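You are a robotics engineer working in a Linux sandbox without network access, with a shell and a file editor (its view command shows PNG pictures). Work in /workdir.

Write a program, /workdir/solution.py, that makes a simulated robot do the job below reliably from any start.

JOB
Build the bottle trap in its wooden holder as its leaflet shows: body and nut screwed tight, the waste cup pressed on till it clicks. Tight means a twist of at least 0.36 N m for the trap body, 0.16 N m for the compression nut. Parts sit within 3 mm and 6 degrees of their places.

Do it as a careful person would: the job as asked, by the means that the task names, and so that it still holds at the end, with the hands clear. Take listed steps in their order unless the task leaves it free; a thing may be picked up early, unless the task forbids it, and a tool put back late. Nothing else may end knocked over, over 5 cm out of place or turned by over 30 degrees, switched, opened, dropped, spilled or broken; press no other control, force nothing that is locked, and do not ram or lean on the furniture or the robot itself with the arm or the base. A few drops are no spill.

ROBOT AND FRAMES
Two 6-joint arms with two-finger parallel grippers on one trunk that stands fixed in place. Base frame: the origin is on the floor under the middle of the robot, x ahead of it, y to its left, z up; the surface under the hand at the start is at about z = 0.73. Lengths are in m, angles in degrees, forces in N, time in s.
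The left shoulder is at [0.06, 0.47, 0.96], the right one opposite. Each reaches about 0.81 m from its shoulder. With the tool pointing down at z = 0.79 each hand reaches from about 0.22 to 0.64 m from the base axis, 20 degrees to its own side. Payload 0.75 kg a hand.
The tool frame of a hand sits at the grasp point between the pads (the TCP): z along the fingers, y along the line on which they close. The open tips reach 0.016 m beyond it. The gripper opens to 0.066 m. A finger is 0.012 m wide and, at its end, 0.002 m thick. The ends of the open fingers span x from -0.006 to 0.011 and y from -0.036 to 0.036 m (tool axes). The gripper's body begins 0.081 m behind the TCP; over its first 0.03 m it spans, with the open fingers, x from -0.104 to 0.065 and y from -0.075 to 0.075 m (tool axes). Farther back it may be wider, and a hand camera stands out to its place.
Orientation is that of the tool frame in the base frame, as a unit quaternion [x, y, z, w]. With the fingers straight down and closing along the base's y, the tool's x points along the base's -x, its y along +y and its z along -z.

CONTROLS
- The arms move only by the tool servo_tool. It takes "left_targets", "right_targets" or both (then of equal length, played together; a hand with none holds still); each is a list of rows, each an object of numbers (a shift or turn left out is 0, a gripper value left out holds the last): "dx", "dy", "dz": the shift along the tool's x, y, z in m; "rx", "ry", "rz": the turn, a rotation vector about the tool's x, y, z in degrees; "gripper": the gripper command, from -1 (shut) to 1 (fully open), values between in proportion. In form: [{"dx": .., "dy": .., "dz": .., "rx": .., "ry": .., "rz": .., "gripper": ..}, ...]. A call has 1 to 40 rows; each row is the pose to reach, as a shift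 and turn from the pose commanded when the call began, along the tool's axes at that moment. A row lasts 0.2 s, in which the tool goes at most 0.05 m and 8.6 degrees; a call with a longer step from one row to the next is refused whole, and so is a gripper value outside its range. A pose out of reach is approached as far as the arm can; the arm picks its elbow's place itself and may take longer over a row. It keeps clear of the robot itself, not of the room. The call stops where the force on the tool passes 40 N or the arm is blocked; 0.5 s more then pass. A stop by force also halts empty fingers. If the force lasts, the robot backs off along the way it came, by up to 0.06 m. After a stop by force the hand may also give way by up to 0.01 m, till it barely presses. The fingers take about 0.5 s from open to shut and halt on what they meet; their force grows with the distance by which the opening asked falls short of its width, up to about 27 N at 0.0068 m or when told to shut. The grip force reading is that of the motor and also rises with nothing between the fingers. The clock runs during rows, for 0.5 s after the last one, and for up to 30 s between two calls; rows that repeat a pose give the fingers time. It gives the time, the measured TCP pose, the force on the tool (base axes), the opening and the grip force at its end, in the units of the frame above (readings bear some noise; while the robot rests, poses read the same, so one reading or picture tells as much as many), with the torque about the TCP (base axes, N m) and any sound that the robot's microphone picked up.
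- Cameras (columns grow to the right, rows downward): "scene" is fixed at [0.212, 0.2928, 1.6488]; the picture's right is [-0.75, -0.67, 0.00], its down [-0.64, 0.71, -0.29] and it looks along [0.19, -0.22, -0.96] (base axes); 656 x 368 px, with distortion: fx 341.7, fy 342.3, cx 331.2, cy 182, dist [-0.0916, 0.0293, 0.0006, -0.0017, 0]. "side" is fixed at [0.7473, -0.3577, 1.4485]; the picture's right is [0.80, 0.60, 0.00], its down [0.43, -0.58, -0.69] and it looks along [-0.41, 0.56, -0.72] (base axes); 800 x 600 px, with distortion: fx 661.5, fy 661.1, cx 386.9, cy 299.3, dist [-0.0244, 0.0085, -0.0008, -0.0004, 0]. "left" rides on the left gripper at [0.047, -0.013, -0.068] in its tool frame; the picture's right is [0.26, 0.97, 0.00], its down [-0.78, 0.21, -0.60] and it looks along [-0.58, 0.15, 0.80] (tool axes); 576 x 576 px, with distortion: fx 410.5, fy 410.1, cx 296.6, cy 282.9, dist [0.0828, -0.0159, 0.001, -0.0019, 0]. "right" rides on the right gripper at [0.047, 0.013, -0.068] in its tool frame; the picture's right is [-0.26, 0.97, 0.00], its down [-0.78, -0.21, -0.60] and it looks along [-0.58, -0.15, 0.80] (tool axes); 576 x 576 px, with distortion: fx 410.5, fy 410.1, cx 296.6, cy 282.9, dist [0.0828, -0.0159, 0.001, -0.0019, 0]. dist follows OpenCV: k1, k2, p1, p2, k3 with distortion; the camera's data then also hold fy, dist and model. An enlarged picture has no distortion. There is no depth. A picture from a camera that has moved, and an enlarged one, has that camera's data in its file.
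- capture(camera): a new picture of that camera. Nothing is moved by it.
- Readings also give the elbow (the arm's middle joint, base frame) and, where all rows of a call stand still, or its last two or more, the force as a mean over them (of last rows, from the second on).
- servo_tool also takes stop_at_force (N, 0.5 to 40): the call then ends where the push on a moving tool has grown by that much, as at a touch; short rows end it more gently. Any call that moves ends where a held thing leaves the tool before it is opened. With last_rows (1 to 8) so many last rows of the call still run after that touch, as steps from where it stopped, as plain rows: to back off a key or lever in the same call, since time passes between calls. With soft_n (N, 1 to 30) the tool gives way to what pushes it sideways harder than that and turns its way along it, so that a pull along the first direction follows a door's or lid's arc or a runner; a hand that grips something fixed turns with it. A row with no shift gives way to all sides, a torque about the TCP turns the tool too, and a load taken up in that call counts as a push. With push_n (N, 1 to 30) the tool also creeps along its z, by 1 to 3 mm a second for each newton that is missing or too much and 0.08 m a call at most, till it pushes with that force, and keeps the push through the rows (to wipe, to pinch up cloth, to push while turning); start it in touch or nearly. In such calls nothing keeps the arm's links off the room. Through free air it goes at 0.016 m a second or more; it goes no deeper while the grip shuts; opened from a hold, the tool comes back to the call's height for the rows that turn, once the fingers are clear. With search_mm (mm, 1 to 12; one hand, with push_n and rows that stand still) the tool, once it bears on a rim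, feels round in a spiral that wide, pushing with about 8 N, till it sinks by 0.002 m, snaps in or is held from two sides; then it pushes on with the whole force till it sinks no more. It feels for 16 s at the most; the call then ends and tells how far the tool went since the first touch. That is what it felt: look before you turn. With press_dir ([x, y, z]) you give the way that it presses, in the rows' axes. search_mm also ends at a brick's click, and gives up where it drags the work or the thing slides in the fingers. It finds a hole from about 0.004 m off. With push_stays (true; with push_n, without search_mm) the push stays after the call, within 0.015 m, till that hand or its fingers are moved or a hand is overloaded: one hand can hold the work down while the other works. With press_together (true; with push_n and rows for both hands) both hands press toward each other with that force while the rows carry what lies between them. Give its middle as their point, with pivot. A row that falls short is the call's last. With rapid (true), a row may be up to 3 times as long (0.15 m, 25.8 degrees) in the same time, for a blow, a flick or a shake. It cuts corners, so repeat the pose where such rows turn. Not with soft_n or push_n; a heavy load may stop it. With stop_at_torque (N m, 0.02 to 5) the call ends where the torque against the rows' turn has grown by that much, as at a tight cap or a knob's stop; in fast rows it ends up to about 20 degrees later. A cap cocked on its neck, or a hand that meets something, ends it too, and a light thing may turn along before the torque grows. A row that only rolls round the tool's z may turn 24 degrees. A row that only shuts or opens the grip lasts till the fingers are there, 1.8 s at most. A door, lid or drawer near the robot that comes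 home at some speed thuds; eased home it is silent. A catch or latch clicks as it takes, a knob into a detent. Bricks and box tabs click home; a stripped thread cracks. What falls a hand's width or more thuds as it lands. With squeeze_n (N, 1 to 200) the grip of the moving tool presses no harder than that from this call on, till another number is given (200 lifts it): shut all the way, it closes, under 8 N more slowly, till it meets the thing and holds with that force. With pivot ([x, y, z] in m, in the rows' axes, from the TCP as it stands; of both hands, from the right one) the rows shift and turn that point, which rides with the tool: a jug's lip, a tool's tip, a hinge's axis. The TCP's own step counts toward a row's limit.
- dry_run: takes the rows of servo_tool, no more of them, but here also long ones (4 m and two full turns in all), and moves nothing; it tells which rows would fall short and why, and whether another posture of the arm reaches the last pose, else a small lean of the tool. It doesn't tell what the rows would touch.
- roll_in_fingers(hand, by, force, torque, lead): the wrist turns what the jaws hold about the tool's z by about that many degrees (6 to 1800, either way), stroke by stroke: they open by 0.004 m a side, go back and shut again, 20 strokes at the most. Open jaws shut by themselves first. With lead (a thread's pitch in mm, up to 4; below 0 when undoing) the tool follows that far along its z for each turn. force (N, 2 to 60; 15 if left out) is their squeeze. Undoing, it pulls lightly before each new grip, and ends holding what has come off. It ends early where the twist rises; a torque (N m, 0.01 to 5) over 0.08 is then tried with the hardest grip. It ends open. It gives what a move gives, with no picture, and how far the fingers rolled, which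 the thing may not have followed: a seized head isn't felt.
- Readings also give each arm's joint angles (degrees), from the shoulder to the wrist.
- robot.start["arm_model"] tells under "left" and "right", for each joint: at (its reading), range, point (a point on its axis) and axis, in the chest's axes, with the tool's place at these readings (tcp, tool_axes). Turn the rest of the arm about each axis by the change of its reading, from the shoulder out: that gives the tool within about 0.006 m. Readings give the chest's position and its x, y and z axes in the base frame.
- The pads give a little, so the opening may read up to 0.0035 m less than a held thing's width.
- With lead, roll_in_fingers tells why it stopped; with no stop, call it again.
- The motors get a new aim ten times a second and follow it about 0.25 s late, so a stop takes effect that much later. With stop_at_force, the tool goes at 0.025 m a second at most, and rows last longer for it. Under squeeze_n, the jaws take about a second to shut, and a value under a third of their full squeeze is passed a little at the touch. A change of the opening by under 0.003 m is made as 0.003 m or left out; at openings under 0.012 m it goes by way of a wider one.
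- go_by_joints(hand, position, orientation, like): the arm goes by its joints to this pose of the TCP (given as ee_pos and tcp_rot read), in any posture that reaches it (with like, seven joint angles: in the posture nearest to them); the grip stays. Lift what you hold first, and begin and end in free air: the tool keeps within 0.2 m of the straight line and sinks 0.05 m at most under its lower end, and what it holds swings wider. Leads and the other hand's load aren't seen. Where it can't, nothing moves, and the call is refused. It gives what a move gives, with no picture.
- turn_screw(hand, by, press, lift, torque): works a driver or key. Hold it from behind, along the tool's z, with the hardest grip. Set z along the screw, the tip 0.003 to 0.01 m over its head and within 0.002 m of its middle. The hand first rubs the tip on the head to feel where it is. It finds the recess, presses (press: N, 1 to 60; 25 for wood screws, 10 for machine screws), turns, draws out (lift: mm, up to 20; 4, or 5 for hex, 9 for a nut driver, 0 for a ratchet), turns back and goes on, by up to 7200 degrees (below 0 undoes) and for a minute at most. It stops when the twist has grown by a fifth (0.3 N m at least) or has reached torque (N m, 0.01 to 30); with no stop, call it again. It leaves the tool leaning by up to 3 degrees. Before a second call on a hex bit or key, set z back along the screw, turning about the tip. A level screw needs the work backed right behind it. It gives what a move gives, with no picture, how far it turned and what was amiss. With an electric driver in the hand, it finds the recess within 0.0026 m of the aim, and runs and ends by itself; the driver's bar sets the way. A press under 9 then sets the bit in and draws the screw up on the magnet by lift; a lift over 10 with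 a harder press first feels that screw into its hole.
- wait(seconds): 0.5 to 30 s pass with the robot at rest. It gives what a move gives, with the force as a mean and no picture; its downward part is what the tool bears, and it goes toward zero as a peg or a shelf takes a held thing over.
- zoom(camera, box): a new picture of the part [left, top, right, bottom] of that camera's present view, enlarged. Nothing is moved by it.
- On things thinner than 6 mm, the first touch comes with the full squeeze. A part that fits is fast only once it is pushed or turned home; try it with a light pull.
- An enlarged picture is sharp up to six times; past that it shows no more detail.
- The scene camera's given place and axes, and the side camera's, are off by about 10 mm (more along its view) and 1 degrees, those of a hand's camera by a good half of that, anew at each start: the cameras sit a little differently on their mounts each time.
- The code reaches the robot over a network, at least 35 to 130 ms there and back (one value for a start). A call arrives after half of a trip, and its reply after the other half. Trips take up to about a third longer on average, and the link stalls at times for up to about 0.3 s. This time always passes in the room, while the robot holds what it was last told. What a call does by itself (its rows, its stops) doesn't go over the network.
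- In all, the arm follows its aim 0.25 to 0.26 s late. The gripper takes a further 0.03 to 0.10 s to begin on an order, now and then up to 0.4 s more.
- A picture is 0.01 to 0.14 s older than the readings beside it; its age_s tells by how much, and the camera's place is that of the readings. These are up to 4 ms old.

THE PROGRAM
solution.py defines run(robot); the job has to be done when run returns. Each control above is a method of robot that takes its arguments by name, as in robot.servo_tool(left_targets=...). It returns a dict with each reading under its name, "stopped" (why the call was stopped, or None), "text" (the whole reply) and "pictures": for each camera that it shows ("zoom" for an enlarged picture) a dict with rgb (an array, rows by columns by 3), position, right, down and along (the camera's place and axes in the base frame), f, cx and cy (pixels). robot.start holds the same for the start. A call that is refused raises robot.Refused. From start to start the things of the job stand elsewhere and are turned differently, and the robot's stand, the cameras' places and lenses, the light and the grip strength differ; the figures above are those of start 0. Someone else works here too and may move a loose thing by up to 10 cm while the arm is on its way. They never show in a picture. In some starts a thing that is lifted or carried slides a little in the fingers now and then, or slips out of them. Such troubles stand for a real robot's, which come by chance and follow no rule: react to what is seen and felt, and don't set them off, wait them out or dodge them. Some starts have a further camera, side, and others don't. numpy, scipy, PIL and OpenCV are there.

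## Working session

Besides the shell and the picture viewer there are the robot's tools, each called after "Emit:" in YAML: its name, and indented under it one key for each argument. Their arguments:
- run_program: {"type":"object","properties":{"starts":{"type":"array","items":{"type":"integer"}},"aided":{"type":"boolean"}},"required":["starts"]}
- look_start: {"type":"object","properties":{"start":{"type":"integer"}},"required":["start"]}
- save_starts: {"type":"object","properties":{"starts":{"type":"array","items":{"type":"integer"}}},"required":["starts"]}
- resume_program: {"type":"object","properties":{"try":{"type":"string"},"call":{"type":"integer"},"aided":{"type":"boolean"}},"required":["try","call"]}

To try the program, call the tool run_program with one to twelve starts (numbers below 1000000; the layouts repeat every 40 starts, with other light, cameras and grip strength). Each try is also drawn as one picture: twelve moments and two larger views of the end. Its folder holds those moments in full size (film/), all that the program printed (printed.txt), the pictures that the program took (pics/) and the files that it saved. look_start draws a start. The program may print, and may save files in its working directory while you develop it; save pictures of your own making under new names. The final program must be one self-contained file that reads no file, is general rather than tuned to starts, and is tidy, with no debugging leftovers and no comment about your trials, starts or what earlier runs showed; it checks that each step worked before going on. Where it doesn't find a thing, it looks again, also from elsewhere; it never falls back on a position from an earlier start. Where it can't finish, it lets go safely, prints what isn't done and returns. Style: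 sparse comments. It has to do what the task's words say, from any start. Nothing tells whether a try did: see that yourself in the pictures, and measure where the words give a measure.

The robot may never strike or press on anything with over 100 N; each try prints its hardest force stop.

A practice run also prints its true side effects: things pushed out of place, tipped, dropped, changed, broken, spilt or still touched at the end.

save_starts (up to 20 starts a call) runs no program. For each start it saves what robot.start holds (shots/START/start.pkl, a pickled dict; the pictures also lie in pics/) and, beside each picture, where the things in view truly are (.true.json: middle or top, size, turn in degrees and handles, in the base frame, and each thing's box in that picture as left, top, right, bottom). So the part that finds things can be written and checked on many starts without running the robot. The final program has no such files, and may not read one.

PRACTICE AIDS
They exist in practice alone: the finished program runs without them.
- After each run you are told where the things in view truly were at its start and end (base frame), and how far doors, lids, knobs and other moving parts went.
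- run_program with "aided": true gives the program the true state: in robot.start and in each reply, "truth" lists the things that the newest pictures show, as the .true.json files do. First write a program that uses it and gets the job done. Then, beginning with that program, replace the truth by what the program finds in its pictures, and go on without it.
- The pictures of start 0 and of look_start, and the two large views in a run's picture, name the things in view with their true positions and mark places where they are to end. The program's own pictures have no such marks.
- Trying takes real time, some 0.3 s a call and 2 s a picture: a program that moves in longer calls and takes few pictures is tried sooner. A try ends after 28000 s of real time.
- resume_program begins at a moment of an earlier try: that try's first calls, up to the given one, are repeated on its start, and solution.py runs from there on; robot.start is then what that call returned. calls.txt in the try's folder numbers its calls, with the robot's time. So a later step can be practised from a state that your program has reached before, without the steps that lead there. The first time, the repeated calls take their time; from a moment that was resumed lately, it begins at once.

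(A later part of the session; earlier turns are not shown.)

View /workdir/v/a.png

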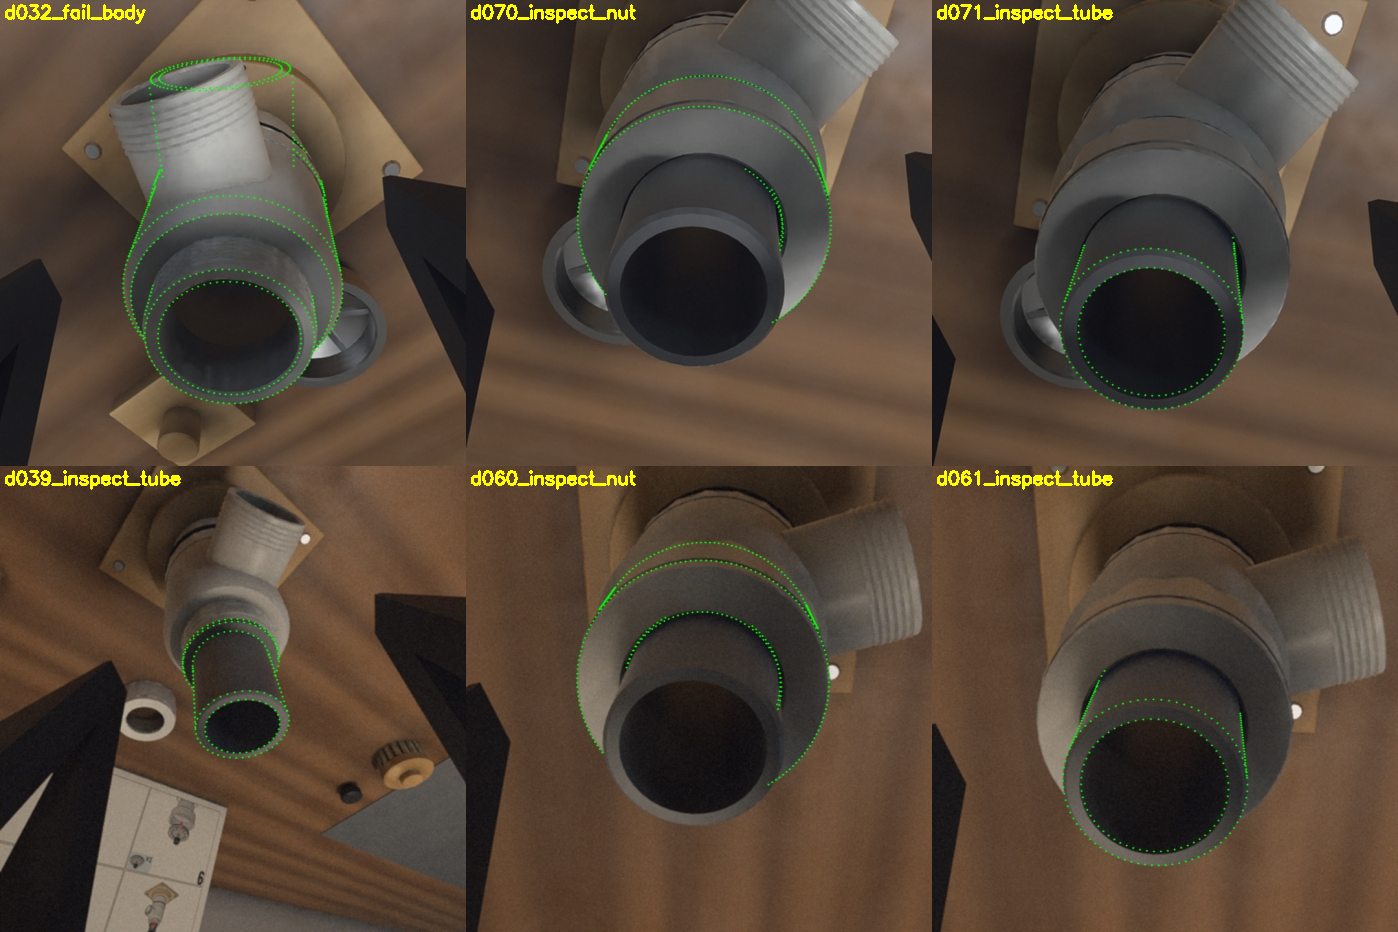

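```bash
cd /workdir; for s in 0 2 4; do echo "start $s"; grep "wind\|bear\|stroke" runs/049_start$s/log.txt | cut -c1-170; done
```

```text
start 0
  stroke body left 270
    wind 270.0 torques 0.11 0.08 0.12 0.10 0.08 0.11 0.12 0.07 0.10 0.05 0.10 0.09 0.12 0.09 0.04 0.10 0.09 0.11 w 40.6 F [ 9.7 -9.4 -5.1]
    wind 270.0 torques 0.05 0.09 0.09 0.10 0.10 0.12 0.11 0.12 0.09 0.09 0.11 0.08 0.08 0.06 0.12 0.06 0.04 0.07 w 40.6 F [ 15.5 -17.2   0.8]
    wind 270.0 torques 0.06 0.05 0.10 0.11 0.13 0.08 0.11 0.12 0.12 0.10 0.07 0.08 0.09 0.04 0.07 0.09 0.07 0.12 w 40.6 F [ 15.5 -17.2  -0.1]
    wind 105.0 torques 0.06 0.06 0.05 0.13 0.13 0.09 0.40 w 40.6 F [-3.7  3.7  3.1]
  stroke body left 30
    wind 5.0 torques 0.47 0.63 w 56.9 F [-13.8  13.6   0. ]
start 2
  stroke body right 270
    wind 270.0 torques 0.07 0.13 0.08 0.07 0.11 0.13 0.11 0.14 0.13 0.11 0.16 0.14 0.11 0.10 0.14 0.09 0.07 0.13 w 40.0 F [14.9 14.   0.3]
    wind 270.0 torques 0.05 0.15 0.14 0.08 0.10 0.11 0.11 0.12 0.12 0.10 0.08 0.09 0.11 0.13 0.08 0.12 0.07 0.08 w 40.0 F [ 1.9  0.8 -4.1]
    wind 270.0 torques 0.07 0.13 0.10 0.13 0.08 0.13 0.12 0.11 0.10 0.15 0.12 0.18 0.13 0.08 0.09 0.06 0.05 0.05 w 39.7 F [-1.1 -0.6 -5. ]
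    wind 105.0 torques 0.15 0.13 0.06 0.12 0.09 0.19 0.71 w 39.7 F [-12.  -13.   -0.3]
  stroke body right 30
    wind 12.5 torques 0.20 0.55 0.43 0.48 0.74 w 56.4 F [-6.3 -7.4  3.9]
  stroke body right 270
    wind 14.999999999999998 torques 0.72 w 40.2 F [-12.2 -11.    2.6]
  stroke body right 30
    wind 5.0 torques 0.46 0.90 w 56.2 F [ 8.7  7.3 -5.8]
  stroke nut right 270
    wind 270.0 torques 0.07 0.08 0.09 0.11 0.08 0.10 0.07 0.13 0.10 0.05 0.11 0.14 0.07 0.11 0.05 0.13 0.05 0.02 w 52.9 F [11.5 10.2 -1.2]
    wind 270.0 torques 0.08 0.09 0.08 0.11 0.10 0.11 0.08 0.11 0.07 0.06 0.11 0.07 0.09 0.07 0.06 0.02 0.06 0.08 w 52.9 F [-2.4 -3.  -6.9]
    wind 270.0 torques 0.13 0.11 0.12 0.06 0.07 0.12 0.10 0.12 0.09 0.06 0.08 0.09 0.10 0.04 0.05 0.11 0.07 0.07 w 52.9 F [ 1.2  1.6 -7.3]
    wind 90.0 torques 0.06 0.11 0.12 0.10 0.22 0.38 w 52.9 F [1.  0.4 4.9]
  stroke nut right 30
    wind 2.5 torques 0.39 w 52.4 F [16.4 16.2  0. ]
    bear 3 12.9 [ -1.4  -0.3 -17.9]
    bear 5 15.8 [ -1.6  -0.8 -17.9]
    bear 7 23.6 [ -1.2  -0.5 -18.1]
    bear 9 19.3 [ -1.4  -0.6 -18.2]
    bear 11 26.5 [ -1.3  -0.  -19.4]
start 4
  stroke body right 270
    wind 270.0 torques 0.06 0.09 0.06 0.09 0.08 0.12 0.07 0.07 0.06 0.09 0.13 0.11 0.12 0.10 0.09 0.06 0.08 0.10 w 40.5 F [14.3 13.9 -1. ]
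    wind 270.0 torques 0.11 0.10 0.07 0.07 0.09 0.16 0.11 0.06 0.11 0.11 0.09 0.10 0.10 0.10 0.14 0.10 0.03 0.10 w 40.5 F [13.7 13.1  0.3]
    wind 270.0 torques 0.09 0.11 0.11 0.11 0.13 0.13 0.10 0.09 0.10 0.10 0.13 0.11 0.13 0.10 0.03 0.06 0.11 0.08 w 40.5 F [14.2 13.7 -0.3]
    wind 105.0 torques 0.10 0.14 0.09 0.05 0.05 0.10 0.44 w 40.5 F [-13.1 -11.4   1.5]
  stroke body right 30
    wind 7.499999999999999 torques 0.48 0.56 0.71 w 56.9 F [14.2 14.4 -2.8]
  stroke nut right 270
    wind 270.0 torques 0.09 0.02 0.06 0.05 0.05 0.12 0.07 0.06 0.12 0.05 0.03 0.10 0.04 0.03 0.08 0.04 0.02 0.05 w 51.9 F [ 5.2  4.7 -3.3]
    wind 270.0 torques 0.10 0.07 0.06 -0.01 0.07 0.05 0.09 0.06 0.08 0.07 0.08 0.02 0.05 0.10 0.04 0.00 0.05 0.04 w 51.9 F [ 7.6  6.3 -3.3]
    wind 270.0 torques 0.04 0.06 0.09 0.09 0.06 0.08 0.07 0.07 0.06 0.06 0.04 0.06 0.07 0.05 0.07 0.04 0.05 0.02 w 51.9 F [12.6 12.1 -2.1]
    wind 90.0 torques 0.05 0.07 0.11 0.05 0.22 0.36 w 51.9 F [-10.  -10.8   2.4]
  stroke nut right 30
    wind 7.499999999999999 torques 0.37 0.34 0.63 w 51.4 F [4.1 2.4 7.7]
    bear 3 11.1 [ -0.8  -1.1 -17.7]
    bear 5 12.5 [ -0.5  -0.8 -17.9]
    bear 7 18.5 [ -0.5  -1.2 -17.9]
    bear 9 20.5 [ -0.3  -0.9 -18.1]
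    bear 11 22.9 [ -0.3  -0.9 -18.9]
```

```bash
cd /workdir && ls && wc -l src/*.py && cat src/p0_geo.py src/p1_vision.py
```

```text
L.sh
__pycache__
build.py
dev
m.py
pics
rect.py
runs
shots
solution.py
src
start0
summ.py
t.py
t10.py
t11.py
t12.py
t13.py
t14.py
t15.py
t16.py
t17.py
t18.py
t2.py
t2b.py
t3.py
t4.py
t5.py
t6.py
t7.py
t8.py
t9.py
util.py
v
   93 src/p0_geo.py
  346 src/p1_vision.py
  189 src/p2_arm.py
  124 src/p3_hand.py
  202 src/p4_survey.py
  261 src/p5_plan.py
  383 src/p6_job.py
 1598 total
from collections import namedtuple
from contextlib import contextmanager, suppress
from functools import cached_property

import cv2
import numpy as np
from numpy.linalg import inv, norm
from scipy.optimize import least_squares
from scipy.spatial import ConvexHull
from scipy.spatial.transform import Rotation

MM = 1e-3
DEG = np.pi / 180
UP = np.array([0.0, 0.0, 1.0])
TABLE = 0.73


class Trouble(Exception):
    """A step did not work out."""


# ---------------------------------------------------------------- geometry

def pose(R=np.eye(3), p=(0, 0, 0)):
    T = np.eye(4)
    T[:3, :3], T[:3, 3] = R, p
    return T


def shift(x=0.0, y=0.0, z=0.0):
    return pose(p=(x, y, z))


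def spin(axis, angle):
    """Turns about a coordinate axis, for any array of angles."""
    c, s = np.cos(angle), np.sin(angle)
    i, j = (axis + 1) % 3, (axis + 2) % 3
    T = np.zeros(np.shape(angle) + (4, 4))
    T[..., axis, axis] = T[..., 3, 3] = 1
    T[..., i, i] = T[..., j, j] = c
    T[..., j, i], T[..., i, j] = s, -s
    return T


def rot(v):
    return Rotation.from_rotvec(v).as_matrix()


def rotvec(R):
    return Rotation.from_matrix(R).as_rotvec()


def twist(d):
    return pose(rot(d[3:]), d[:3])


def untwist(T):
    return np.concatenate([T[..., :3, 3], rotvec(T[..., :3, :3])], -1)


def apply(T, P):
    return np.asarray(P) @ np.swapaxes(T[..., :3, :3], -1, -2) + (T[..., None, :3, 3] if T.ndim > 2 else T[:3, 3])


def unit(v):
    return v / (norm(v, axis=-1, keepdims=True) + 1e-12)


def wrap(angle, period=2 * np.pi):
    return (angle + period / 2) % period - period / 2


def heading(v):
    return np.arctan2(v[..., 1], v[..., 0])


def lean_of(T):
    return np.arccos(np.clip(T[..., 2, 2], -1, 1))


def align(a, b):
    """The shortest turn that takes direction a to direction b."""
    c = np.cross(a, b)
    return rot(unit(c) * np.arctan2(norm(c), a @ b))


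def between(A, B, t):
    return pose(rot(t * rotvec(B[:3, :3] @ A[:3, :3].T)) @ A[:3, :3], A[:3, 3] + t * (B[:3, 3] - A[:3, 3]))


def pointing(azimuth, lean, roll):
    """Tool axes: fingers leaning from straight down toward an azimuth, then rolled."""
    return spin(2, azimuth) @ spin(1, np.pi - lean) @ spin(2, roll)
from p0_geo import *


# ------------------------------------------------------------------ shapes
# Sizes are given in mm. A shape is a list of solids; each yields edge points and blocks rays.

def along(segments, step):
    points, tangents = [np.zeros((0, 3))], [np.zeros((0, 3))]
    for p, q in segments:
        count = max(1, int(norm(q - p) / step))
        points.append(p + (np.arange(count)[:, None] + 0.5) / count * (q - p))
        tangents.append(np.tile(unit(q - p), (count, 1)))
    return np.vstack(points), np.vstack(tangents)


class Lathe:
    """A turned solid: its (r, z) outline and the rings of it that show as edges."""

    CELL = 0.2 * MM

    def __init__(self, outline, rings):
        self.outline, self.rings = np.array(outline) * MM, np.array(rings) * MM
        self.radius, self.top = self.outline.max(0)
        self.bottom = self.outline[:, 1].min()
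        cells = (self.outline - [0, self.bottom - MM]) / self.CELL
        section = np.zeros((int(cells[:, 1].max()) + 6, int(cells[:, 0].max()) + 6), np.uint8)
        cv2.fillPoly(section, [np.round(cells * 16).astype(np.int32)], 1, shift=4)
        self.section = cv2.erode(section, np.ones((5, 5), np.uint8)).astype(bool)
        self.hull = ConvexHull(np.vstack([self.outline, self.outline * [-1, 1]])).equations

    def edges(self, eye, step):
        sides = []
        for (r0, z0), (r1, z1) in zip(self.outline[:-1], self.outline[1:]):
            if z1 - z0 > 2.5 * MM and r0 > 0:
                cosine = (r0 + (r1 - r0) / (z1 - z0) * (eye[2] - z0)) / (norm(eye[:2]) + 1e-9)
                if abs(cosine) < 1:
                    for a in heading(eye) + np.array([-1, 1]) * np.arccos(cosine):
                        out = np.array([np.cos(a), np.sin(a), 0])
                        sides.append((r0 * out + z0 * UP, r1 * out + z1 * UP))
        points, tangents = ([part] for part in along(sides, step))
        for r, z in self.rings:
            a = np.linspace(0, 2 * np.pi, max(12, int(2 * np.pi * r / step)), endpoint=False)
            points.append(np.c_[r * np.cos(a), r * np.sin(a), 0 * a + z])
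            tangents.append(np.c_[-np.sin(a), np.cos(a), 0 * a])
        return np.vstack(points), np.vstack(tangents)

    def blocks(self, P, eye):
        ray, size = unit(eye - P), np.hypot(self.radius, (self.top - self.bottom) / 2)
        to_middle = (self.top + self.bottom) / 2 * UP - P
        closest = (to_middle * ray).sum(1)
        near = norm(to_middle - closest[:, None] * ray, axis=1) < size
        t = np.maximum(closest[near] - size, 0)[:, None] + np.arange(0, 2 * size, 0.8 * MM)
        X = P[near, None] + ray[near, None] * t[..., None]
        row = np.clip(((X[..., 2] - self.bottom + MM) / self.CELL + 0.5).astype(int), 0, len(self.section) - 1)
        column = (np.hypot(X[..., 0], X[..., 1]) / self.CELL + 0.5).astype(int)
        near[near] = self.section[row, np.minimum(column, self.section.shape[1] - 1)].any(1)
        return near

    def gap(self, P):
        return (np.c_[np.hypot(P[:, 0], P[:, 1]), P[:, 2]] @ self.hull[:, :2].T + self.hull[:, 2]).max(1)

    def corners(self):
        a = np.arange(16) * np.pi / 8
        return np.vstack([np.c_[r * np.cos(a), r * np.sin(a), 0 * a + z] for r, z in self.outline])


class Block:
    """The convex solid round some points (or none), with straight edges."""

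    def __init__(self, points, segments=()):
        self.points, self.segments = np.reshape(points, (-1, 3)) * MM, np.array(segments) * MM
        self.faces = np.unique(ConvexHull(self.points).equations.round(7) if len(points) else [[0, 0, 0, 1.0]], axis=0)

    def edges(self, eye, step):
        return along(self.segments, step)

    def blocks(self, P, eye):
        a, b = (X @ self.faces[:, :3].T + self.faces[:, 3] + 0.3 * MM for X in (P, eye))
        t = a / (a - b + 1e-12)
        return ~((a > 0) & (b > 0)).any(1) & (np.where(a > 0, t, 0).max(1) < np.where(b > 0, t, 1).min(1))

    def gap(self, P):
        return (P @ self.faces[:, :3].T + self.faces[:, 3]).max(1)

    def corners(self):
        return self.points


class Moved:
    """A solid in another place."""

    def __init__(self, solid, frame):
        self.solid, self.frame, self.back = solid, frame, inv(frame)

    def edges(self, eye, step):
        P, D = self.solid.edges(apply(self.back, eye), step)
        return apply(self.frame, P), D @ self.frame[:3, :3].T

    def blocks(self, P, eye):
        return self.solid.blocks(apply(self.back, P), apply(self.back, eye))

    def gap(self, P):
        return self.solid.gap(apply(self.back, P))

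    def corners(self):
        return apply(self.frame, self.solid.corners())


def prism(polygon, bottom, top, shown='t', solid=True):
    """shown: edges at the (t)op, at the (b)ottom and (v)ertical ones."""
    low, high = (np.c_[polygon, np.full(len(polygon), z)] for z in (bottom, top))
    edges = {'t': zip(high, np.roll(high, 1, 0)), 'b': zip(low, np.roll(low, 1, 0)), 'v': zip(low, high)}
    return Block(np.vstack([low, high]) if solid else [], [edge for kind in shown for edge in edges[kind]])


def hexagon(radius):
    a = np.arange(6) * np.pi / 3
    return radius * np.c_[np.cos(a), np.sin(a)]


def oblong(x, y):
    return [(x, -y), (x, y), (-x, y), (-x, -y)]


def ring(inner, outer, height):
    outline = [(inner, 0.8), (inner + 0.8, 0), (outer - 0.5, 0), (outer, 0.5), (outer, height - 0.5),
               (outer - 0.5, height), (inner + 0.8, height), (inner, height - 0.8)]
    return [Lathe(outline, [outline[k] for k in (0, 3, 4, 7)])]


def disc(radius, bottom, top):
    return Lathe([(0, bottom), (radius, bottom), (radius, top), (0, top)], [(radius, top)])


def finger_outline(width):
    segments = []
    for side in (-1, 1):
        y = width / MM / 2 - 0.2
        segments += [((-1.5, side * (y + 0.1), 15.1), (-13.3, side * (y + 3.36), -17.3)),
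                     ((-0.5, side * y, 16), (7.8, side * y, 16)),
                     ((8.7, side * (y + 2.3), 15.1), (13.1, side * (y + 12.2), -7.3))]
    return [Block([], segments)]


def finger_solids(width):
    """The fingers with some margin, for what they hide."""
    y = width / MM / 2
    return [Block([(x, side * (y + out), z) for z, xs, outs in ((18, (-2.5, 10), (-1.2, 3)), (-42, (-24, 22), (4, 32)))
                   for x in xs for out in outs]) for side in (-1, 1)]


OUTLET = shift(z=40 * MM) @ spin(1, np.pi / 2)
SHAPES = {
    'holder': [prism(oblong(54.95, 54.95), 0, 8), prism(hexagon(23.74), 10, 24, solid=False),
               Lathe([(0, 8), (41.8, 8), (41.8, 24), (0, 24)], [(41.8, 8), (41.8, 24)])]
    + [Moved(disc(3.6, 8, 8.5), shift(x * MM, y * MM)) for x, y in oblong(45, 45)],
    'bowl': [Lathe([(0, 20.4), (27.15, 20.4), (27.15, 39.8), (29, 39.8), (29, 43.8), (24.5, 43.8), (24.5, 58.8),
                    (23.4, 60), (21, 60), (21, 23), (0, 23)],
                   [(27.15, 20.4), (29, 39.8), (29, 43.8), (24.5, 58.8), (23.4, 60), (21, 60)]),
             prism(hexagon(23.2), 0, 20.4, 'bv')],
    'bowl seal': ring(25.2, 29.5, 4),
    'body': [Lathe([(26, 0), (28.9, 0), (29.6, 1), (29.6, 14), (29, 14), (29, 61), (26.2, 64.9), (20.9, 64.9), (20.9, 79),
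                    (20, 80), (17, 80), (17, 62), (26, 62)],
                   [(26, 0), (29.1, 0.2), (29.6, 14), (29, 61), (26.2, 64.9), (20.1, 80), (17, 80)]),
             Moved(Lathe([(15, 27), (17.55, 27), (17.55, 51.1), (17, 52.1), (15, 52.1)], [(17, 52.1), (15, 52.1)]), OUTLET)],
    'tube': [Lathe([(12.75, 0), (16, 0), (16, 66), (20, 66), (20, 68.1), (16, 68.1), (16, 104.6), (15.6, 105),
                    (12.75, 105)], [(16, 0.5), (20, 66), (20, 68.1), (16, 68.1), (16, 104.6), (12.75, 105)])],
    'tube seal': ring(16.4, 20.5, 6),
    'nut': [Lathe([(22, 0), (26.7, 0), (26.7, 23.4), (26.2, 24), (16.5, 24), (16.5, 21), (22, 21)],
                  [(26.7, 0.3), (26.4, 23.8), (16.5, 24), (16.5, 21)])],
    'cup': [Lathe([(16, 0), (19.5, 0), (19.5, 15), (27.9, 20.85), (27.9, 36), (30, 37), (30, 39), (25.8, 39),
                   (24.9, 23), (12, 17), (16, 17)], [(19.5, 0), (27.9, 20.85), (30, 39), (25.8, 39), (24.9, 23)])],
    'strainer': [Lathe([(0, 0), (23.5, 2.5), (23.5, 8.65), (2.9, 8.65), (2.9, 19.1), (6.85, 19.1), (6.85, 27.8),
                        (5.5, 28.8), (0, 28.8)], [(23.5, 2.5), (23.5, 8.65), (6.85, 19.1), (5.5, 28.8)])],
    'seal rest': [prism(oblong(35, 70), 0, 6), prism(oblong(12, 70), 6, 14)],
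    'tube stand': [prism(oblong(30, 30), 0, 10), disc(11.5, 10, 34)],
    'soap tank': [Lathe([(0, 0), (23.5, 0), (23.5, 36), (20, 40), (13.3, 40), (13.3, 46), (9.5, 46), (9.5, 41),
                         (0, 41)], [(23.5, 36), (13.3, 46), (9.5, 46)])],
    'drip dish': [Lathe([(0, 0), (37, 0), (37, 16), (31, 16), (31, 4), (0, 4)], [(37, 16), (31, 16), (31, 4)])],
    'bristle head': [disc(28, 0, 28), disc(11.5, 28, 39)],
    'tank cap': [disc(13.5, 0, 18)],
    'leaflet': [Block([(x, y, z) for x, z in ((0, 0), (193, 0), (96.5, 265)) for y in (-212, 212)])],
}
CORNERS = {name: np.vstack([solid.corners() for solid in shape]) for name, shape in SHAPES.items()}
MIDDLE = {name: (P.min(0) + P.max(0)) / 2 for name, P in CORNERS.items()}
RADIUS = {name: norm(P - MIDDLE[name], axis=1).max() for name, P in CORNERS.items()}


# ------------------------------------------------------------------ vision

class View:
    """An undistorted picture, its camera's pose, and the things (shape, pose) that may hide others in it."""

    def __init__(self, picture, camera=None, screens=()):
        given = Rotation.from_matrix(np.c_[picture['right'], picture['down'], picture['along']]).as_matrix()
        self.given = pose(given, picture['position'])
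        self.camera = self.given if camera is None else camera
        self.screens = list(screens)
        self.f, self.centre, rgb = float(picture['f']), np.array([picture['cx'], picture['cy']]), picture['rgb']
        self.size = np.array(rgb.shape[1::-1])
        self.valid = picture.get('valid', np.ones(rgb.shape[:2], np.uint8))
        if 'dist' in picture:
            lens, plain = (np.array([[self.f, 0, self.centre[0]], [0, fy, self.centre[1]], [0, 0, 1]])
                           for fy in (picture['fy'], self.f))
            maps = cv2.initUndistortRectifyMap(lens, np.array(picture['dist'], float), None, plain,
                                               rgb.shape[1::-1], cv2.CV_32FC1)
            rgb = cv2.remap(rgb, *maps, cv2.INTER_CUBIC, borderMode=cv2.BORDER_REPLICATE)
            self.valid = cv2.remap(self.valid, *maps, cv2.INTER_NEAREST)
        self.valid = cv2.erode(self.valid, np.ones((7, 7), np.uint8), borderValue=0)
        self.rgb = rgb
        r, g, b = np.moveaxis(np.log(cv2.GaussianBlur(rgb.astype(np.float32), (0, 0), 0.8) + 25), 2, 0)
        self.tones = np.dstack([(r + g + b) / 3, r - b, g - (r + b) / 2])

    @property
    def eye(self):
        return self.camera[:3, 3]

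    @cached_property
    def ridges(self):
        """For each of twelve directions, a blurred map of the edges that run that way."""
        tones = cv2.GaussianBlur(self.tones, (0, 0), 0.9)
        gx, gy = cv2.Sobel(tones, -1, 1, 0) / 8, cv2.Sobel(tones, -1, 0, 1) / 8
        xx, xy, yy = (gx * gx).sum(2), (gx * gy).sum(2), (gy * gy).sum(2)
        maps = []
        for c, s in np.float32([np.cos(np.arange(12) * np.pi / 12), np.sin(np.arange(12) * np.pi / 12)]).T:
            across = xx * s * s - 2 * xy * s * c + yy * c * c
            edge = self.valid * across / (across + 12 * (xx + yy - across) + 0.015 ** 2)
            maps.append(cv2.GaussianBlur(cv2.dilate(edge, np.ones((3, 3))), (0, 0), 1.5))
        return np.array(maps)

    @cached_property
    def backdrop(self):
        return np.median(self.tones[::4, ::4][self.valid[::4, ::4] > 0], 0)

    def directions(self, P, D):
        return np.round(heading(self.pixels(P + 1e-4 * D) - self.pixels(P)) / np.pi * 12).astype(int) % 12

    def pixels(self, P):
        X = apply(inv(self.camera), P)
        return X[..., :2] / np.maximum(X[..., 2:], 1e-3) * self.f + self.centre

    def rays(self, pixels):
        uv = (np.asarray(pixels) - self.centre) / self.f
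        return unit(np.concatenate([uv, np.ones_like(uv[..., :1])], -1)) @ self.camera[:3, :3].T

    def shows(self, P):
        u = np.clip(self.pixels(P), 0, self.size - 1).astype(int)
        return self.valid[u[..., 1], u[..., 0]] > 0

    def open_to(self, P, things):
        seen = np.ones(len(P), bool)
        for shape, place in things:
            back = inv(place)
            for solid in shape:
                seen[seen] = ~solid.blocks(apply(back, P[seen]), apply(back, self.eye))
        return seen

    def outline(self, shape, T, spacing=5):
        """Points and tangents of the edges of a thing that this view shows, and their share of those facing it."""
        eye = apply(inv(T), self.eye)
        step = max(spacing * norm(eye) / self.f, 0.8 * MM)
        P, D = (np.vstack(column) for column in zip(*(solid.edges(eye, step) for solid in shape)))
        P, D = apply(T, P), D @ T[:3, :3].T
        facing = self.open_to(P, [(shape, T)])
        seen = facing & self.shows(P)
        seen[seen] = self.open_to(P[seen], self.screens)
        return P[seen], D[seen], seen.sum() / max(facing.sum(), 1)

    def scan(self, P, D, reach):
        """Looks across each edge point: the pixel shift per metre, the offsets of edges found, and their strengths."""
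        u = self.pixels(P)
        tangent = unit(self.pixels(P + 1e-4 * D) - u)
        normal = np.c_[-tangent[:, 1], tangent[:, 0]]
        steps = np.arange(-reach - 1, reach + 1.01, 0.5)
        profile = 0
        for aside in (-2, 0, 2):
            at = (u[:, None] + normal[:, None] * steps[:, None] + aside * tangent[:, None]).astype(np.float32)
            profile += cv2.remap(self.tones, at[..., 0], at[..., 1], cv2.INTER_CUBIC, borderMode=cv2.BORDER_REPLICATE)
        slope = norm(profile[:, 2:] - profile[:, :-2], axis=2) / 3
        a, b, c = slope[:, :-2], slope[:, 1:-1], slope[:, 2:]
        peak = (b > a) & (b >= c)
        offsets = steps[2:-2] + np.where(peak, 0.25 * (a - c) / np.minimum(a - 2 * b + c, -1e-9), 0)
        X = apply(inv(self.camera), P)
        gain = np.c_[normal, -(normal * X[:, :2]).sum(1) / X[:, 2]] * self.f / X[:, 2:] @ self.camera[:3, :3].T
        return gain, offsets, peak * b ** 2 / (b ** 2 + 0.02 ** 2)


Fit = namedtuple('Fit', 'pose score count share information')


def fit(views, shape, T, spread, reaches=(12, 5, 3), prior=None):
    """Moves a shape onto the edges in the views. spread: how unsure its pose is, as a twist in its own axes."""
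    prior, stiffness = T if prior is None else prior, np.diag(np.array(spread, float) ** -2)
    for reach in reaches:
        rows = []
        for view in views:
            P, D, share = view.outline(shape, T)
            if len(P):
                gain, offsets, strength = view.scan(P, D, reach)
                gain = gain @ T[:3, :3]
                rows.append((np.c_[gain, np.cross(apply(inv(T), P), gain)], offsets, strength))
        if not rows:
            return Fit(T, 0.0, 0, 0.0, np.zeros((6, 6)))
        J, offsets, strength = (np.vstack(column) for column in zip(*rows))
        so_far, d = untwist(inv(prior) @ T), np.zeros(6)
        for blur in np.geomspace(reach / 2, max(0.6, reach / 6), 8):
            gaps = offsets - (J @ d)[:, None]
            votes = strength * np.exp(-0.5 * (gaps / blur) ** 2)
            total = votes.sum(1)
            weighted = J.T * (0.3 * total / (total + 0.2) / blur ** 2)
            pull = weighted @ ((votes * gaps).sum(1) / (total + 1e-12))
            d += np.linalg.solve(weighted @ J + stiffness, pull - stiffness @ (so_far + d))
        T = T @ twist(d)
    hits = (strength * np.exp(-0.5 * (offsets - (J @ d)[:, None]) ** 2)).max(1)
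    return Fit(T, hits.mean(), len(hits), share, weighted @ J)


def peaks(votes, count, apart):
    votes = votes.copy()
    for _ in range(count):
        y, x = np.unravel_index(votes.argmax(), votes.shape)
        cv2.circle(votes, (int(x), int(y)), apart, 0, -1)
        yield x, y


def slide(view, shape, T, radius, count=1):
    """The best matches of a shape's outline within so many pixels, as sight lines through its middle."""
    P, D, _ = view.outline(shape, T, 6)
    if len(P) < 8:
        return T[:3, 3], []
    ridges = np.pad(view.ridges, [(0, 0), (radius, radius), (radius, radius)])
    votes = np.zeros((2 * radius + 1, 2 * radius + 1), np.float32)
    for k, (x, y) in zip(view.directions(P, D), np.round(view.pixels(P)).astype(int)):
        votes += ridges[k, y:y + 2 * radius + 1, x:x + 2 * radius + 1]
    middle = P.mean(0)
    return middle, [view.rays(view.pixels(middle) + [x - radius, y - radius]) for x, y in peaks(votes, count, 8)]


def search(view, shape, T, spread, span, level=False, count=3):
    """Fits a shape that may be up to span away from T, sideways in the view or else on its level."""
    radius = int(span * view.f / norm(T[:3, 3] - view.eye)) + 2
    middle, rays = slide(view, shape, T, radius, count)
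    sight, starts = middle - view.eye, [T]
    for ray in rays:
        starts.append(shift(*ray * (sight[2] / ray[2] if level else norm(sight)) - sight) @ T)
    return max((fit([view], shape, S, spread) for S in starts), key=lambda found: found.score)
```

```bash
cd /workdir && cat src/p2_arm.py src/p3_hand.py
```

```text
from p0_geo import *


# -------------------------------------------------------------------- arms

class Arm:
    """One arm: kinematics with a learnt error model, and motion that allows for joint friction."""

    JOINTS = [0, 1, 3, 4, 5, 6]
    # joint offsets, sag, base shift and turn, camera shift and turn
    SPREAD = np.r_[np.array([0.5, 0.5, 0.5, 3, 1.5, 1]) * DEG, [0.3 * DEG] * 3, 20 * MM, 20 * MM, 6 * MM, 0.1 * DEG, 0.1 * DEG, 2 * DEG,
                   [0.5 * MM] * 3, [0.4 * DEG] * 3]

    def __init__(self, robot, side):
        self.robot, self.side = robot, side
        self.sign = 1 if side == 'left' else -1
        model = robot.start['arm_model'][side]
        points = apply(pose(np.array(robot.start['chest axes']).T, robot.start['chest position']),
                       np.vstack([model['point'], model['tcp']]))
        self.shoulder = points[1]
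        self.upper, self.fore, self.hand = (norm(points[b] - points[a]) for a, b in ((1, 3), (3, 5), (5, 7)))
        rise = points[3] - points[1]
        self.mirror = np.where([1, 0, 0, 1, 0, 1], -np.sign(model['axis'][0][2]), 1)
        waist, pitch = np.radians(model['at'][:2]) * self.mirror[:2]
        self.bend = np.arctan2(rise[0] * np.cos(waist) - rise[1] * np.sin(waist), rise[2]) - pitch
        self.limits = np.radians(model['range'])[self.JOINTS]
        self.error = np.zeros(len(self.SPREAD))
        right, along = np.array([0.2564 * self.sign, 0.9666, 0]), np.array([-0.5779, 0.1531 * self.sign, 0.8016])
        self.mount = pose(Rotation.from_matrix(np.c_[right, np.cross(along, right), along]).as_matrix(),
                          [0.0476, -0.0126 * self.sign, -0.0683])
        self.sightings, self.sounds = [], ''
        self.trim = np.zeros(6)
        self.read(robot.start)
        self.sync()

    # kinematics

    def chain(self, q):
        """Elbow, wrist and tool frames of the ideal arm."""
        q = np.moveaxis(np.asarray(q), -1, 0)
        elbow = shift(*self.shoulder) @ spin(2, -q[0]) @ spin(1, q[1] + self.bend) @ shift(z=self.upper)
        wrist = elbow @ spin(1, q[2] - self.bend) @ shift(z=self.fore) @ spin(2, -q[3])
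        return elbow, wrist, wrist @ spin(1, q[4]) @ spin(2, -q[5]) @ shift(z=self.hand)

    def ideal(self, q):
        return self.chain(q)[2]

    def ideal_joints(self, T):
        w = T[..., :3, 3] - self.hand * T[..., :3, 2] - self.shoulder
        d = norm(w, axis=-1)
        knee = np.arccos(np.clip((d ** 2 - self.upper ** 2 - self.fore ** 2) / (2 * self.upper * self.fore), -1, 1))
        q0, q2 = -heading(w), knee + self.bend
        q1 = (np.arccos(w[..., 2] / d) - self.bend
              - np.arctan2(self.fore * np.sin(knee), self.upper + self.fore * np.cos(knee)))
        R = spin(1, -q1 - q2) @ spin(2, q0) @ T
        return np.stack([q0, q1, q2, -heading(R[..., 2]), lean_of(R), -np.arctan2(R[..., 2, 1], -R[..., 2, 0])], -1)

    def levers(self, q):
        """How far out the elbow, the wrist and the tool are from the shoulder."""
        out = spin(2, -np.asarray(q)[..., 0])[..., :3, 0]
        return [((T[..., :3, 3] - self.shoulder) * out).sum(-1) for T in self.chain(q)]

    def offsets(self, q, error):
        e, w, t = self.levers(q)
        zero = 0 * e
        return error[:6] + np.stack([zero, error[6] * (e + w + t), error[7] * (w + t - 2 * e), zero,
                                     error[8] * 3 * (t - w), zero], -1)

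    def stand(self, error):
        return shift(*self.shoulder) @ twist(error[9:15]) @ shift(*-self.shoulder)

    def tool_at(self, q, error=None):
        error = self.error if error is None else error
        return self.stand(error) @ self.ideal(q + self.offsets(q, error))

    def joints_for(self, T):
        q = self.ideal_joints(inv(self.stand(self.error)) @ T)
        return q - self.offsets(q, self.error)

    def reaches(self, q, margin=1.5 * DEG):
        inside = ((q > self.limits[:, 0] + margin) & (q < self.limits[:, 1] - margin)).all(-1)
        return (inside & (q[..., 2] > self.bend + 14 * DEG) & (q[..., 2] < 140 * DEG) & (np.abs(q[..., 3]) < 110 * DEG)
                & (q[..., 4] > 8 * DEG))

    def jacobian(self, q, point=(0, 0, 0)):
        T = self.ideal(q + np.vstack([np.zeros(6), 1e-6 * np.eye(6)])) @ shift(*point)
        return np.c_[T[1:, :3, 3] - T[0, :3, 3], rotvec(T[1:, :3, :3] @ T[0, :3, :3].T)].T / 1e-6

    @property
    def tool(self):
        return self.tool_at(self.q)

    @property
    def camera(self):
        return self.mount @ twist(self.error[15:])

    def calibrate(self, loose=False):
        """Fits the error model to all sightings; loose: the camera's place on the hand is not yet known."""
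        q, seen, place, weight = (np.array(column) for column in zip(*self.sightings))
        spread = self.SPREAD.copy()
        spread[15:18] *= 8 if loose else 1

        def misfit(x):
            error = x * spread
            D = inv(place) @ self.tool_at(q, error) @ self.mount @ twist(error[15:]) @ inv(seen) @ place
            return np.r_[np.einsum('nij,nj->ni', weight, untwist(D)).ravel(), x]

        self.error = least_squares(misfit, self.error / spread, loss='soft_l1' if loose else 'cauchy').x * spread

    # readings

    def read(self, reply):
        self.reply = reply
        self.sounds += str(reply.get('heard', ''))
        self.width = reply[self.side + '_grip_width']
        T = pose(Rotation.from_quat(reply[self.side + '_tcp_rot']).as_matrix(), reply[self.side + '_ee_pos'])
        q = np.radians(reply[self.side + '_joint angles'])[self.JOINTS] * self.mirror
        F, scale = self.ideal(q), np.r_[[0.15 * MM] * 3, [0.05 * DEG] * 3]
        J = self.jacobian(q) / scale[:, None]
        gap = np.r_[T[:3, 3] - F[:3, 3], rotvec(T[:3, :3] @ F[:3, :3].T)] / scale
        self.q = q + np.linalg.solve(J.T @ J + np.eye(6) / (0.05 * DEG) ** 2, J.T @ gap)
        return reply

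    # motion

    def friction(self, q):
        """How far the command has to lead each joint to move it backward (row 0) or forward (row 1)."""
        e, w, t = self.levers(q)
        side = 0.39 * np.sin(q[1] + q[2]) * np.sin(q[3]) * np.sin(q[4])
        back = [-0.17, -0.6 - 2.6 * e - 3.1 * w, -0.8, side - 0.18, -0.25 - 1.5 * (t - w), -0.2]
        forth = [0.15, 0.44 - 0.9 * e - 0.55 * w - 0.5 * t, 0.04, side + 0.18, 0.25 - 1.5 * (t - w), 0.2]
        return np.radians([back, forth]) + self.trim

    def sync(self):
        """Sets the command afresh, in the middle of the friction band, where it is no longer known."""
        self.aim = self.q + self.friction(self.q).mean(0)
        T = self.ideal(self.aim)
        with suppress(self.robot.Refused):
            self.read(self.robot.go_by_joints(hand=self.side, position=T[:3, 3].tolist(),
                                              orientation=Rotation.from_matrix(T[:3, :3]).as_quat().tolist(),
                                              like=np.insert(self.q * self.mirror / DEG, 2, 0).tolist()))

    def row_size(self, path):
        """How many rows each step of a joint path is worth."""
        T = self.ideal(path)
        steps = untwist(inv(T[:-1]) @ T[1:])
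        return np.maximum(norm(steps[:, :3], axis=1) / (45 * MM), norm(steps[:, 3:], axis=1) / (8.2 * DEG))

    def send(self, aims, grip=None):
        """Plays joint commands as rows of servo_tool."""
        aims = np.vstack([self.aim, aims])
        aims = np.vstack([np.linspace(a, b, int(size) + 2)[1:]
                          for a, b, size in zip(aims, aims[1:], self.row_size(aims))])
        for first in range(0, len(aims), 40):
            steps = untwist(inv(self.ideal(self.aim)) @ self.ideal(aims[first:first + 40]))
            rows = [dict(zip(('dx', 'dy', 'dz', 'rx', 'ry', 'rz'), np.r_[d[:3], d[3:] / DEG].tolist())) for d in steps]
            if grip is not None:
                rows = [dict(row, gripper=float(np.clip(grip / 0.033 - 1, -1, 1))) for row in rows]
            reply = self.read(self.robot.servo_tool(**{self.side + '_targets': rows}))
            self.aim = aims[first + len(rows) - 1].copy()
            halt = reply['stopped'] or next((key for key in reply if key.startswith(self.side + ' hand')), None)
            if halt:
                self.sync()
                raise Trouble('the %s arm was stopped: %s' % (self.side, halt))

    def follow(self, path, grip=None):
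        """Takes the joints along a path, the command leading each by its friction."""
        at, lead, way, aims = self.q.copy(), self.aim - self.q, np.zeros(6), []
        for q in path:
            moving = np.abs(q - at) > 0.04 * DEG
            way = np.where(moving, np.sign(q - at), way)
            band = self.friction(q)
            wanted = np.where(way > 0, band[1], np.where(way < 0, band[0], np.clip(lead, *band)))
            if np.abs(wanted - lead).max() > 0.5 * DEG:
                aims += [at + (lead + wanted) / 2, at + wanted]
            lead, at = wanted, np.where(moving, q, at)
            aims.append(at + lead)
        self.send(aims + aims[-1:], grip)

    def line(self, T, step=15 * MM, grip=None):
        A = self.tool
        count = int(max(norm(T[:3, 3] - A[:3, 3]) / step, norm(rotvec(T[:3, :3] @ A[:3, :3].T)) / (5 * DEG))) + 1
        self.follow(self.joints_for(np.array([between(A, T, (k + 1) / count) for k in range(count)])), grip)

    def sweep(self, a, b):
        """The straight way through joint space, in steps that one row can make."""
        path = a + np.linspace(0, 1, 201)[:, None] * (b - a)
        gone = np.r_[0, np.cumsum(np.maximum(1.25 * self.row_size(path), np.abs(b - a).max() / 200 / (9 * DEG)))]
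        return path[np.searchsorted(gone, np.linspace(0, gone[-1], int(gone[-1]) + 2)[1:] - 1e-9)]
from p1_vision import *
from p2_arm import *


# ------------------------------------------------------------------- hands

OPEN = 66 * MM
LEAD = 2 * MM
TIPS = np.array([3.6, 0, 14.7]) * MM
PADS = shift(*TIPS)


def screwed(T, centre, angles):
    """A pose after clockwise turns down the thread about an upright axis."""
    poses = shift(*centre) @ spin(2, -angles) @ shift(*-centre) @ T
    poses[..., 2, 3] -= LEAD * angles / (2 * np.pi)
    return poses


def frame_in(lens, camera, point, radius):
    """The zoom box that shows a ball round a point."""
    size, X = np.array(lens['rgb'].shape[1::-1]), apply(inv(camera), point)
    half = size / 2 * np.clip(2 * radius * lens['f'] / X[2] / size.min(), 1 / 6, 1)
    middle = np.clip(X[:2] / X[2] * lens['f'] + [lens['cx'], lens['cy']], half, size - half)
    return np.r_[middle - half, middle + half].tolist()


class Hand(Arm):
    """An arm with its gripper and camera."""

    STIFFNESS = np.array([118, 126, 196, 33, 86, 20.0])

    def __init__(self, robot, side):
        super().__init__(robot, side)
        self.lens, self.load = robot.start['pictures'][side], None

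    def look(self, point=None, radius=None, screens=()):
        camera = self.tool @ self.camera
        if point is None:
            picture = self.robot.capture(camera=self.side)['pictures'][self.side]
        else:
            box = frame_in(self.lens, camera, point, radius)
            picture = self.robot.zoom(camera=self.side, box=box)['pictures']['zoom']
        return View(picture, camera, [(finger_solids(self.width), self.tool)] + list(screens))

    def find_mount(self, views):
        """Places the camera on the hand by where it sees the open fingers."""
        rgb = np.median([view.rgb for view in views], 0).astype(np.uint8)
        view = View(dict({key: self.lens[key] for key in ('position', 'right', 'down', 'along', 'f', 'cx', 'cy')},
                         rgb=rgb), self.mount)
        found = max((search(view, finger_outline(self.width), shift(z=z * MM), [5 * MM] * 3 + [1e-4] * 3, 14 * MM)
                     for z in (-7, 0, 7)), key=lambda found: found.score)
        self.mount = inv(found.pose) @ self.mount
        return found.score

    def sight(self, q, view, found, place):
        """Notes where the camera was, from its view of a fixed thing whose place is known."""
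        seen = place @ inv(found.pose) @ view.camera
        cover = inv(found.information + np.eye(6)) + np.diag([0.2 * MM] * 3 + [0.08 * DEG] * 3) ** 2
        self.sightings.append((q, seen, place, np.linalg.cholesky(inv(cover)).T))

    def grip(self, width):
        self.relax()
        self.send([self.aim] * 2, width)

    def relax(self):
        """Centres the command in the friction band, so that the arm doesn't creep."""
        middle = self.q + self.friction(self.q).mean(0)
        self.send([(self.aim + middle) / 2, middle])

    def miss(self, T, point):
        return apply(self.tool, point) - apply(T, point)

    def steer(self, T, point, weights=(1, 1, 1)):
        """Goes to a pose nearby, and trims the command by what is still missing there."""
        self.line(T)
        gap = np.r_[-self.miss(T, point) * weights, rotvec(T[:3, :3] @ self.tool[:3, :3].T)]
        J = self.jacobian(self.q, point)
        self.trim = np.clip(self.trim + 0.3 * np.linalg.solve(J.T @ J + 1e-3 * np.eye(6), J.T @ gap),
                            -0.5 * DEG, 0.5 * DEG)

    def settle(self, T, point=TIPS, within=0.6 * MM, slack=2.5 * MM, tries=6):
        """Centres a point of the tool over its place in a pose; its height is corrected only beyond some slack."""
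        for _ in range(tries):
            miss = self.miss(T, point)
            off = abs(miss[2]) > slack
            if norm(miss[:2]) < within and not off:
                break
            self.steer(shift(z=np.clip(miss[2] - 0.4 * MM, -0.7 * slack, 0.4 * slack)) @ T, point, (1, 1, 0.5 * off))

    def lower(self, T, point=TIPS, step=2.5 * MM, patience=3, feel=0.0):
        """Lets the tool down to a pose in small steps; where it is held up, it feels about. Returns what is left."""
        lowest, stalls = self.miss(T, point)[2], 0
        while lowest > 0 and stalls < patience:
            aside = feel * np.sqrt(max(stalls - 1, 0)) * np.array([np.cos(2.4 * stalls), np.sin(2.4 * stalls)])
            height = max(lowest - step, -0.5 * MM) - min(stalls, 3) * MM
            self.steer(shift(*aside, height) @ T, point, (1, 1, 0))
            height = self.miss(T, point)[2]
            lowest, stalls = min(lowest, height), 0 if height < lowest - 0.7 * MM else stalls + 1
        return lowest

    def bear_down(self, T, force):
        """Presses the fingertips down with a force, keeping them in line with a pose."""
        q = self.joints_for(shift(z=self.miss(T, TIPS)[2]) @ T)
        lead, band = -force * self.jacobian(q, TIPS)[2] / self.STIFFNESS, self.friction(q)
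        lead += band.mean(0) + np.clip(lead / (0.3 * DEG), -1, 1) * (band[1] - band[0]) / 2
        self.send(np.linspace(self.aim, q + lead, 4)[[1, 2, 3, 3]])
        return norm(self.reply[self.side + '_wrist_force'])

    def twist(self):
        """The clockwise torque of the last joint."""
        wrench = np.r_[self.reply[self.side + '_wrist_force'], self.reply[self.side + '_torque']]
        return self.jacobian(self.q)[:, 5] @ wrench

    def wind(self, T, centre, angle, step, torque):
        """Turns a gripped screw part from a pose, step by step, till it resists. Returns the angle and torque."""
        stops = np.linspace(0, angle, round(angle / step) + 1)
        for last, gone in zip(stops, stops[1:]):
            angles = np.linspace(last, gone, int(step / (6 * DEG)) + 2)[1:]
            self.follow(self.joints_for(screwed(T, centre, angles)))
            reached = self.twist()
            if reached > torque:
                break
        return gone, reached
```

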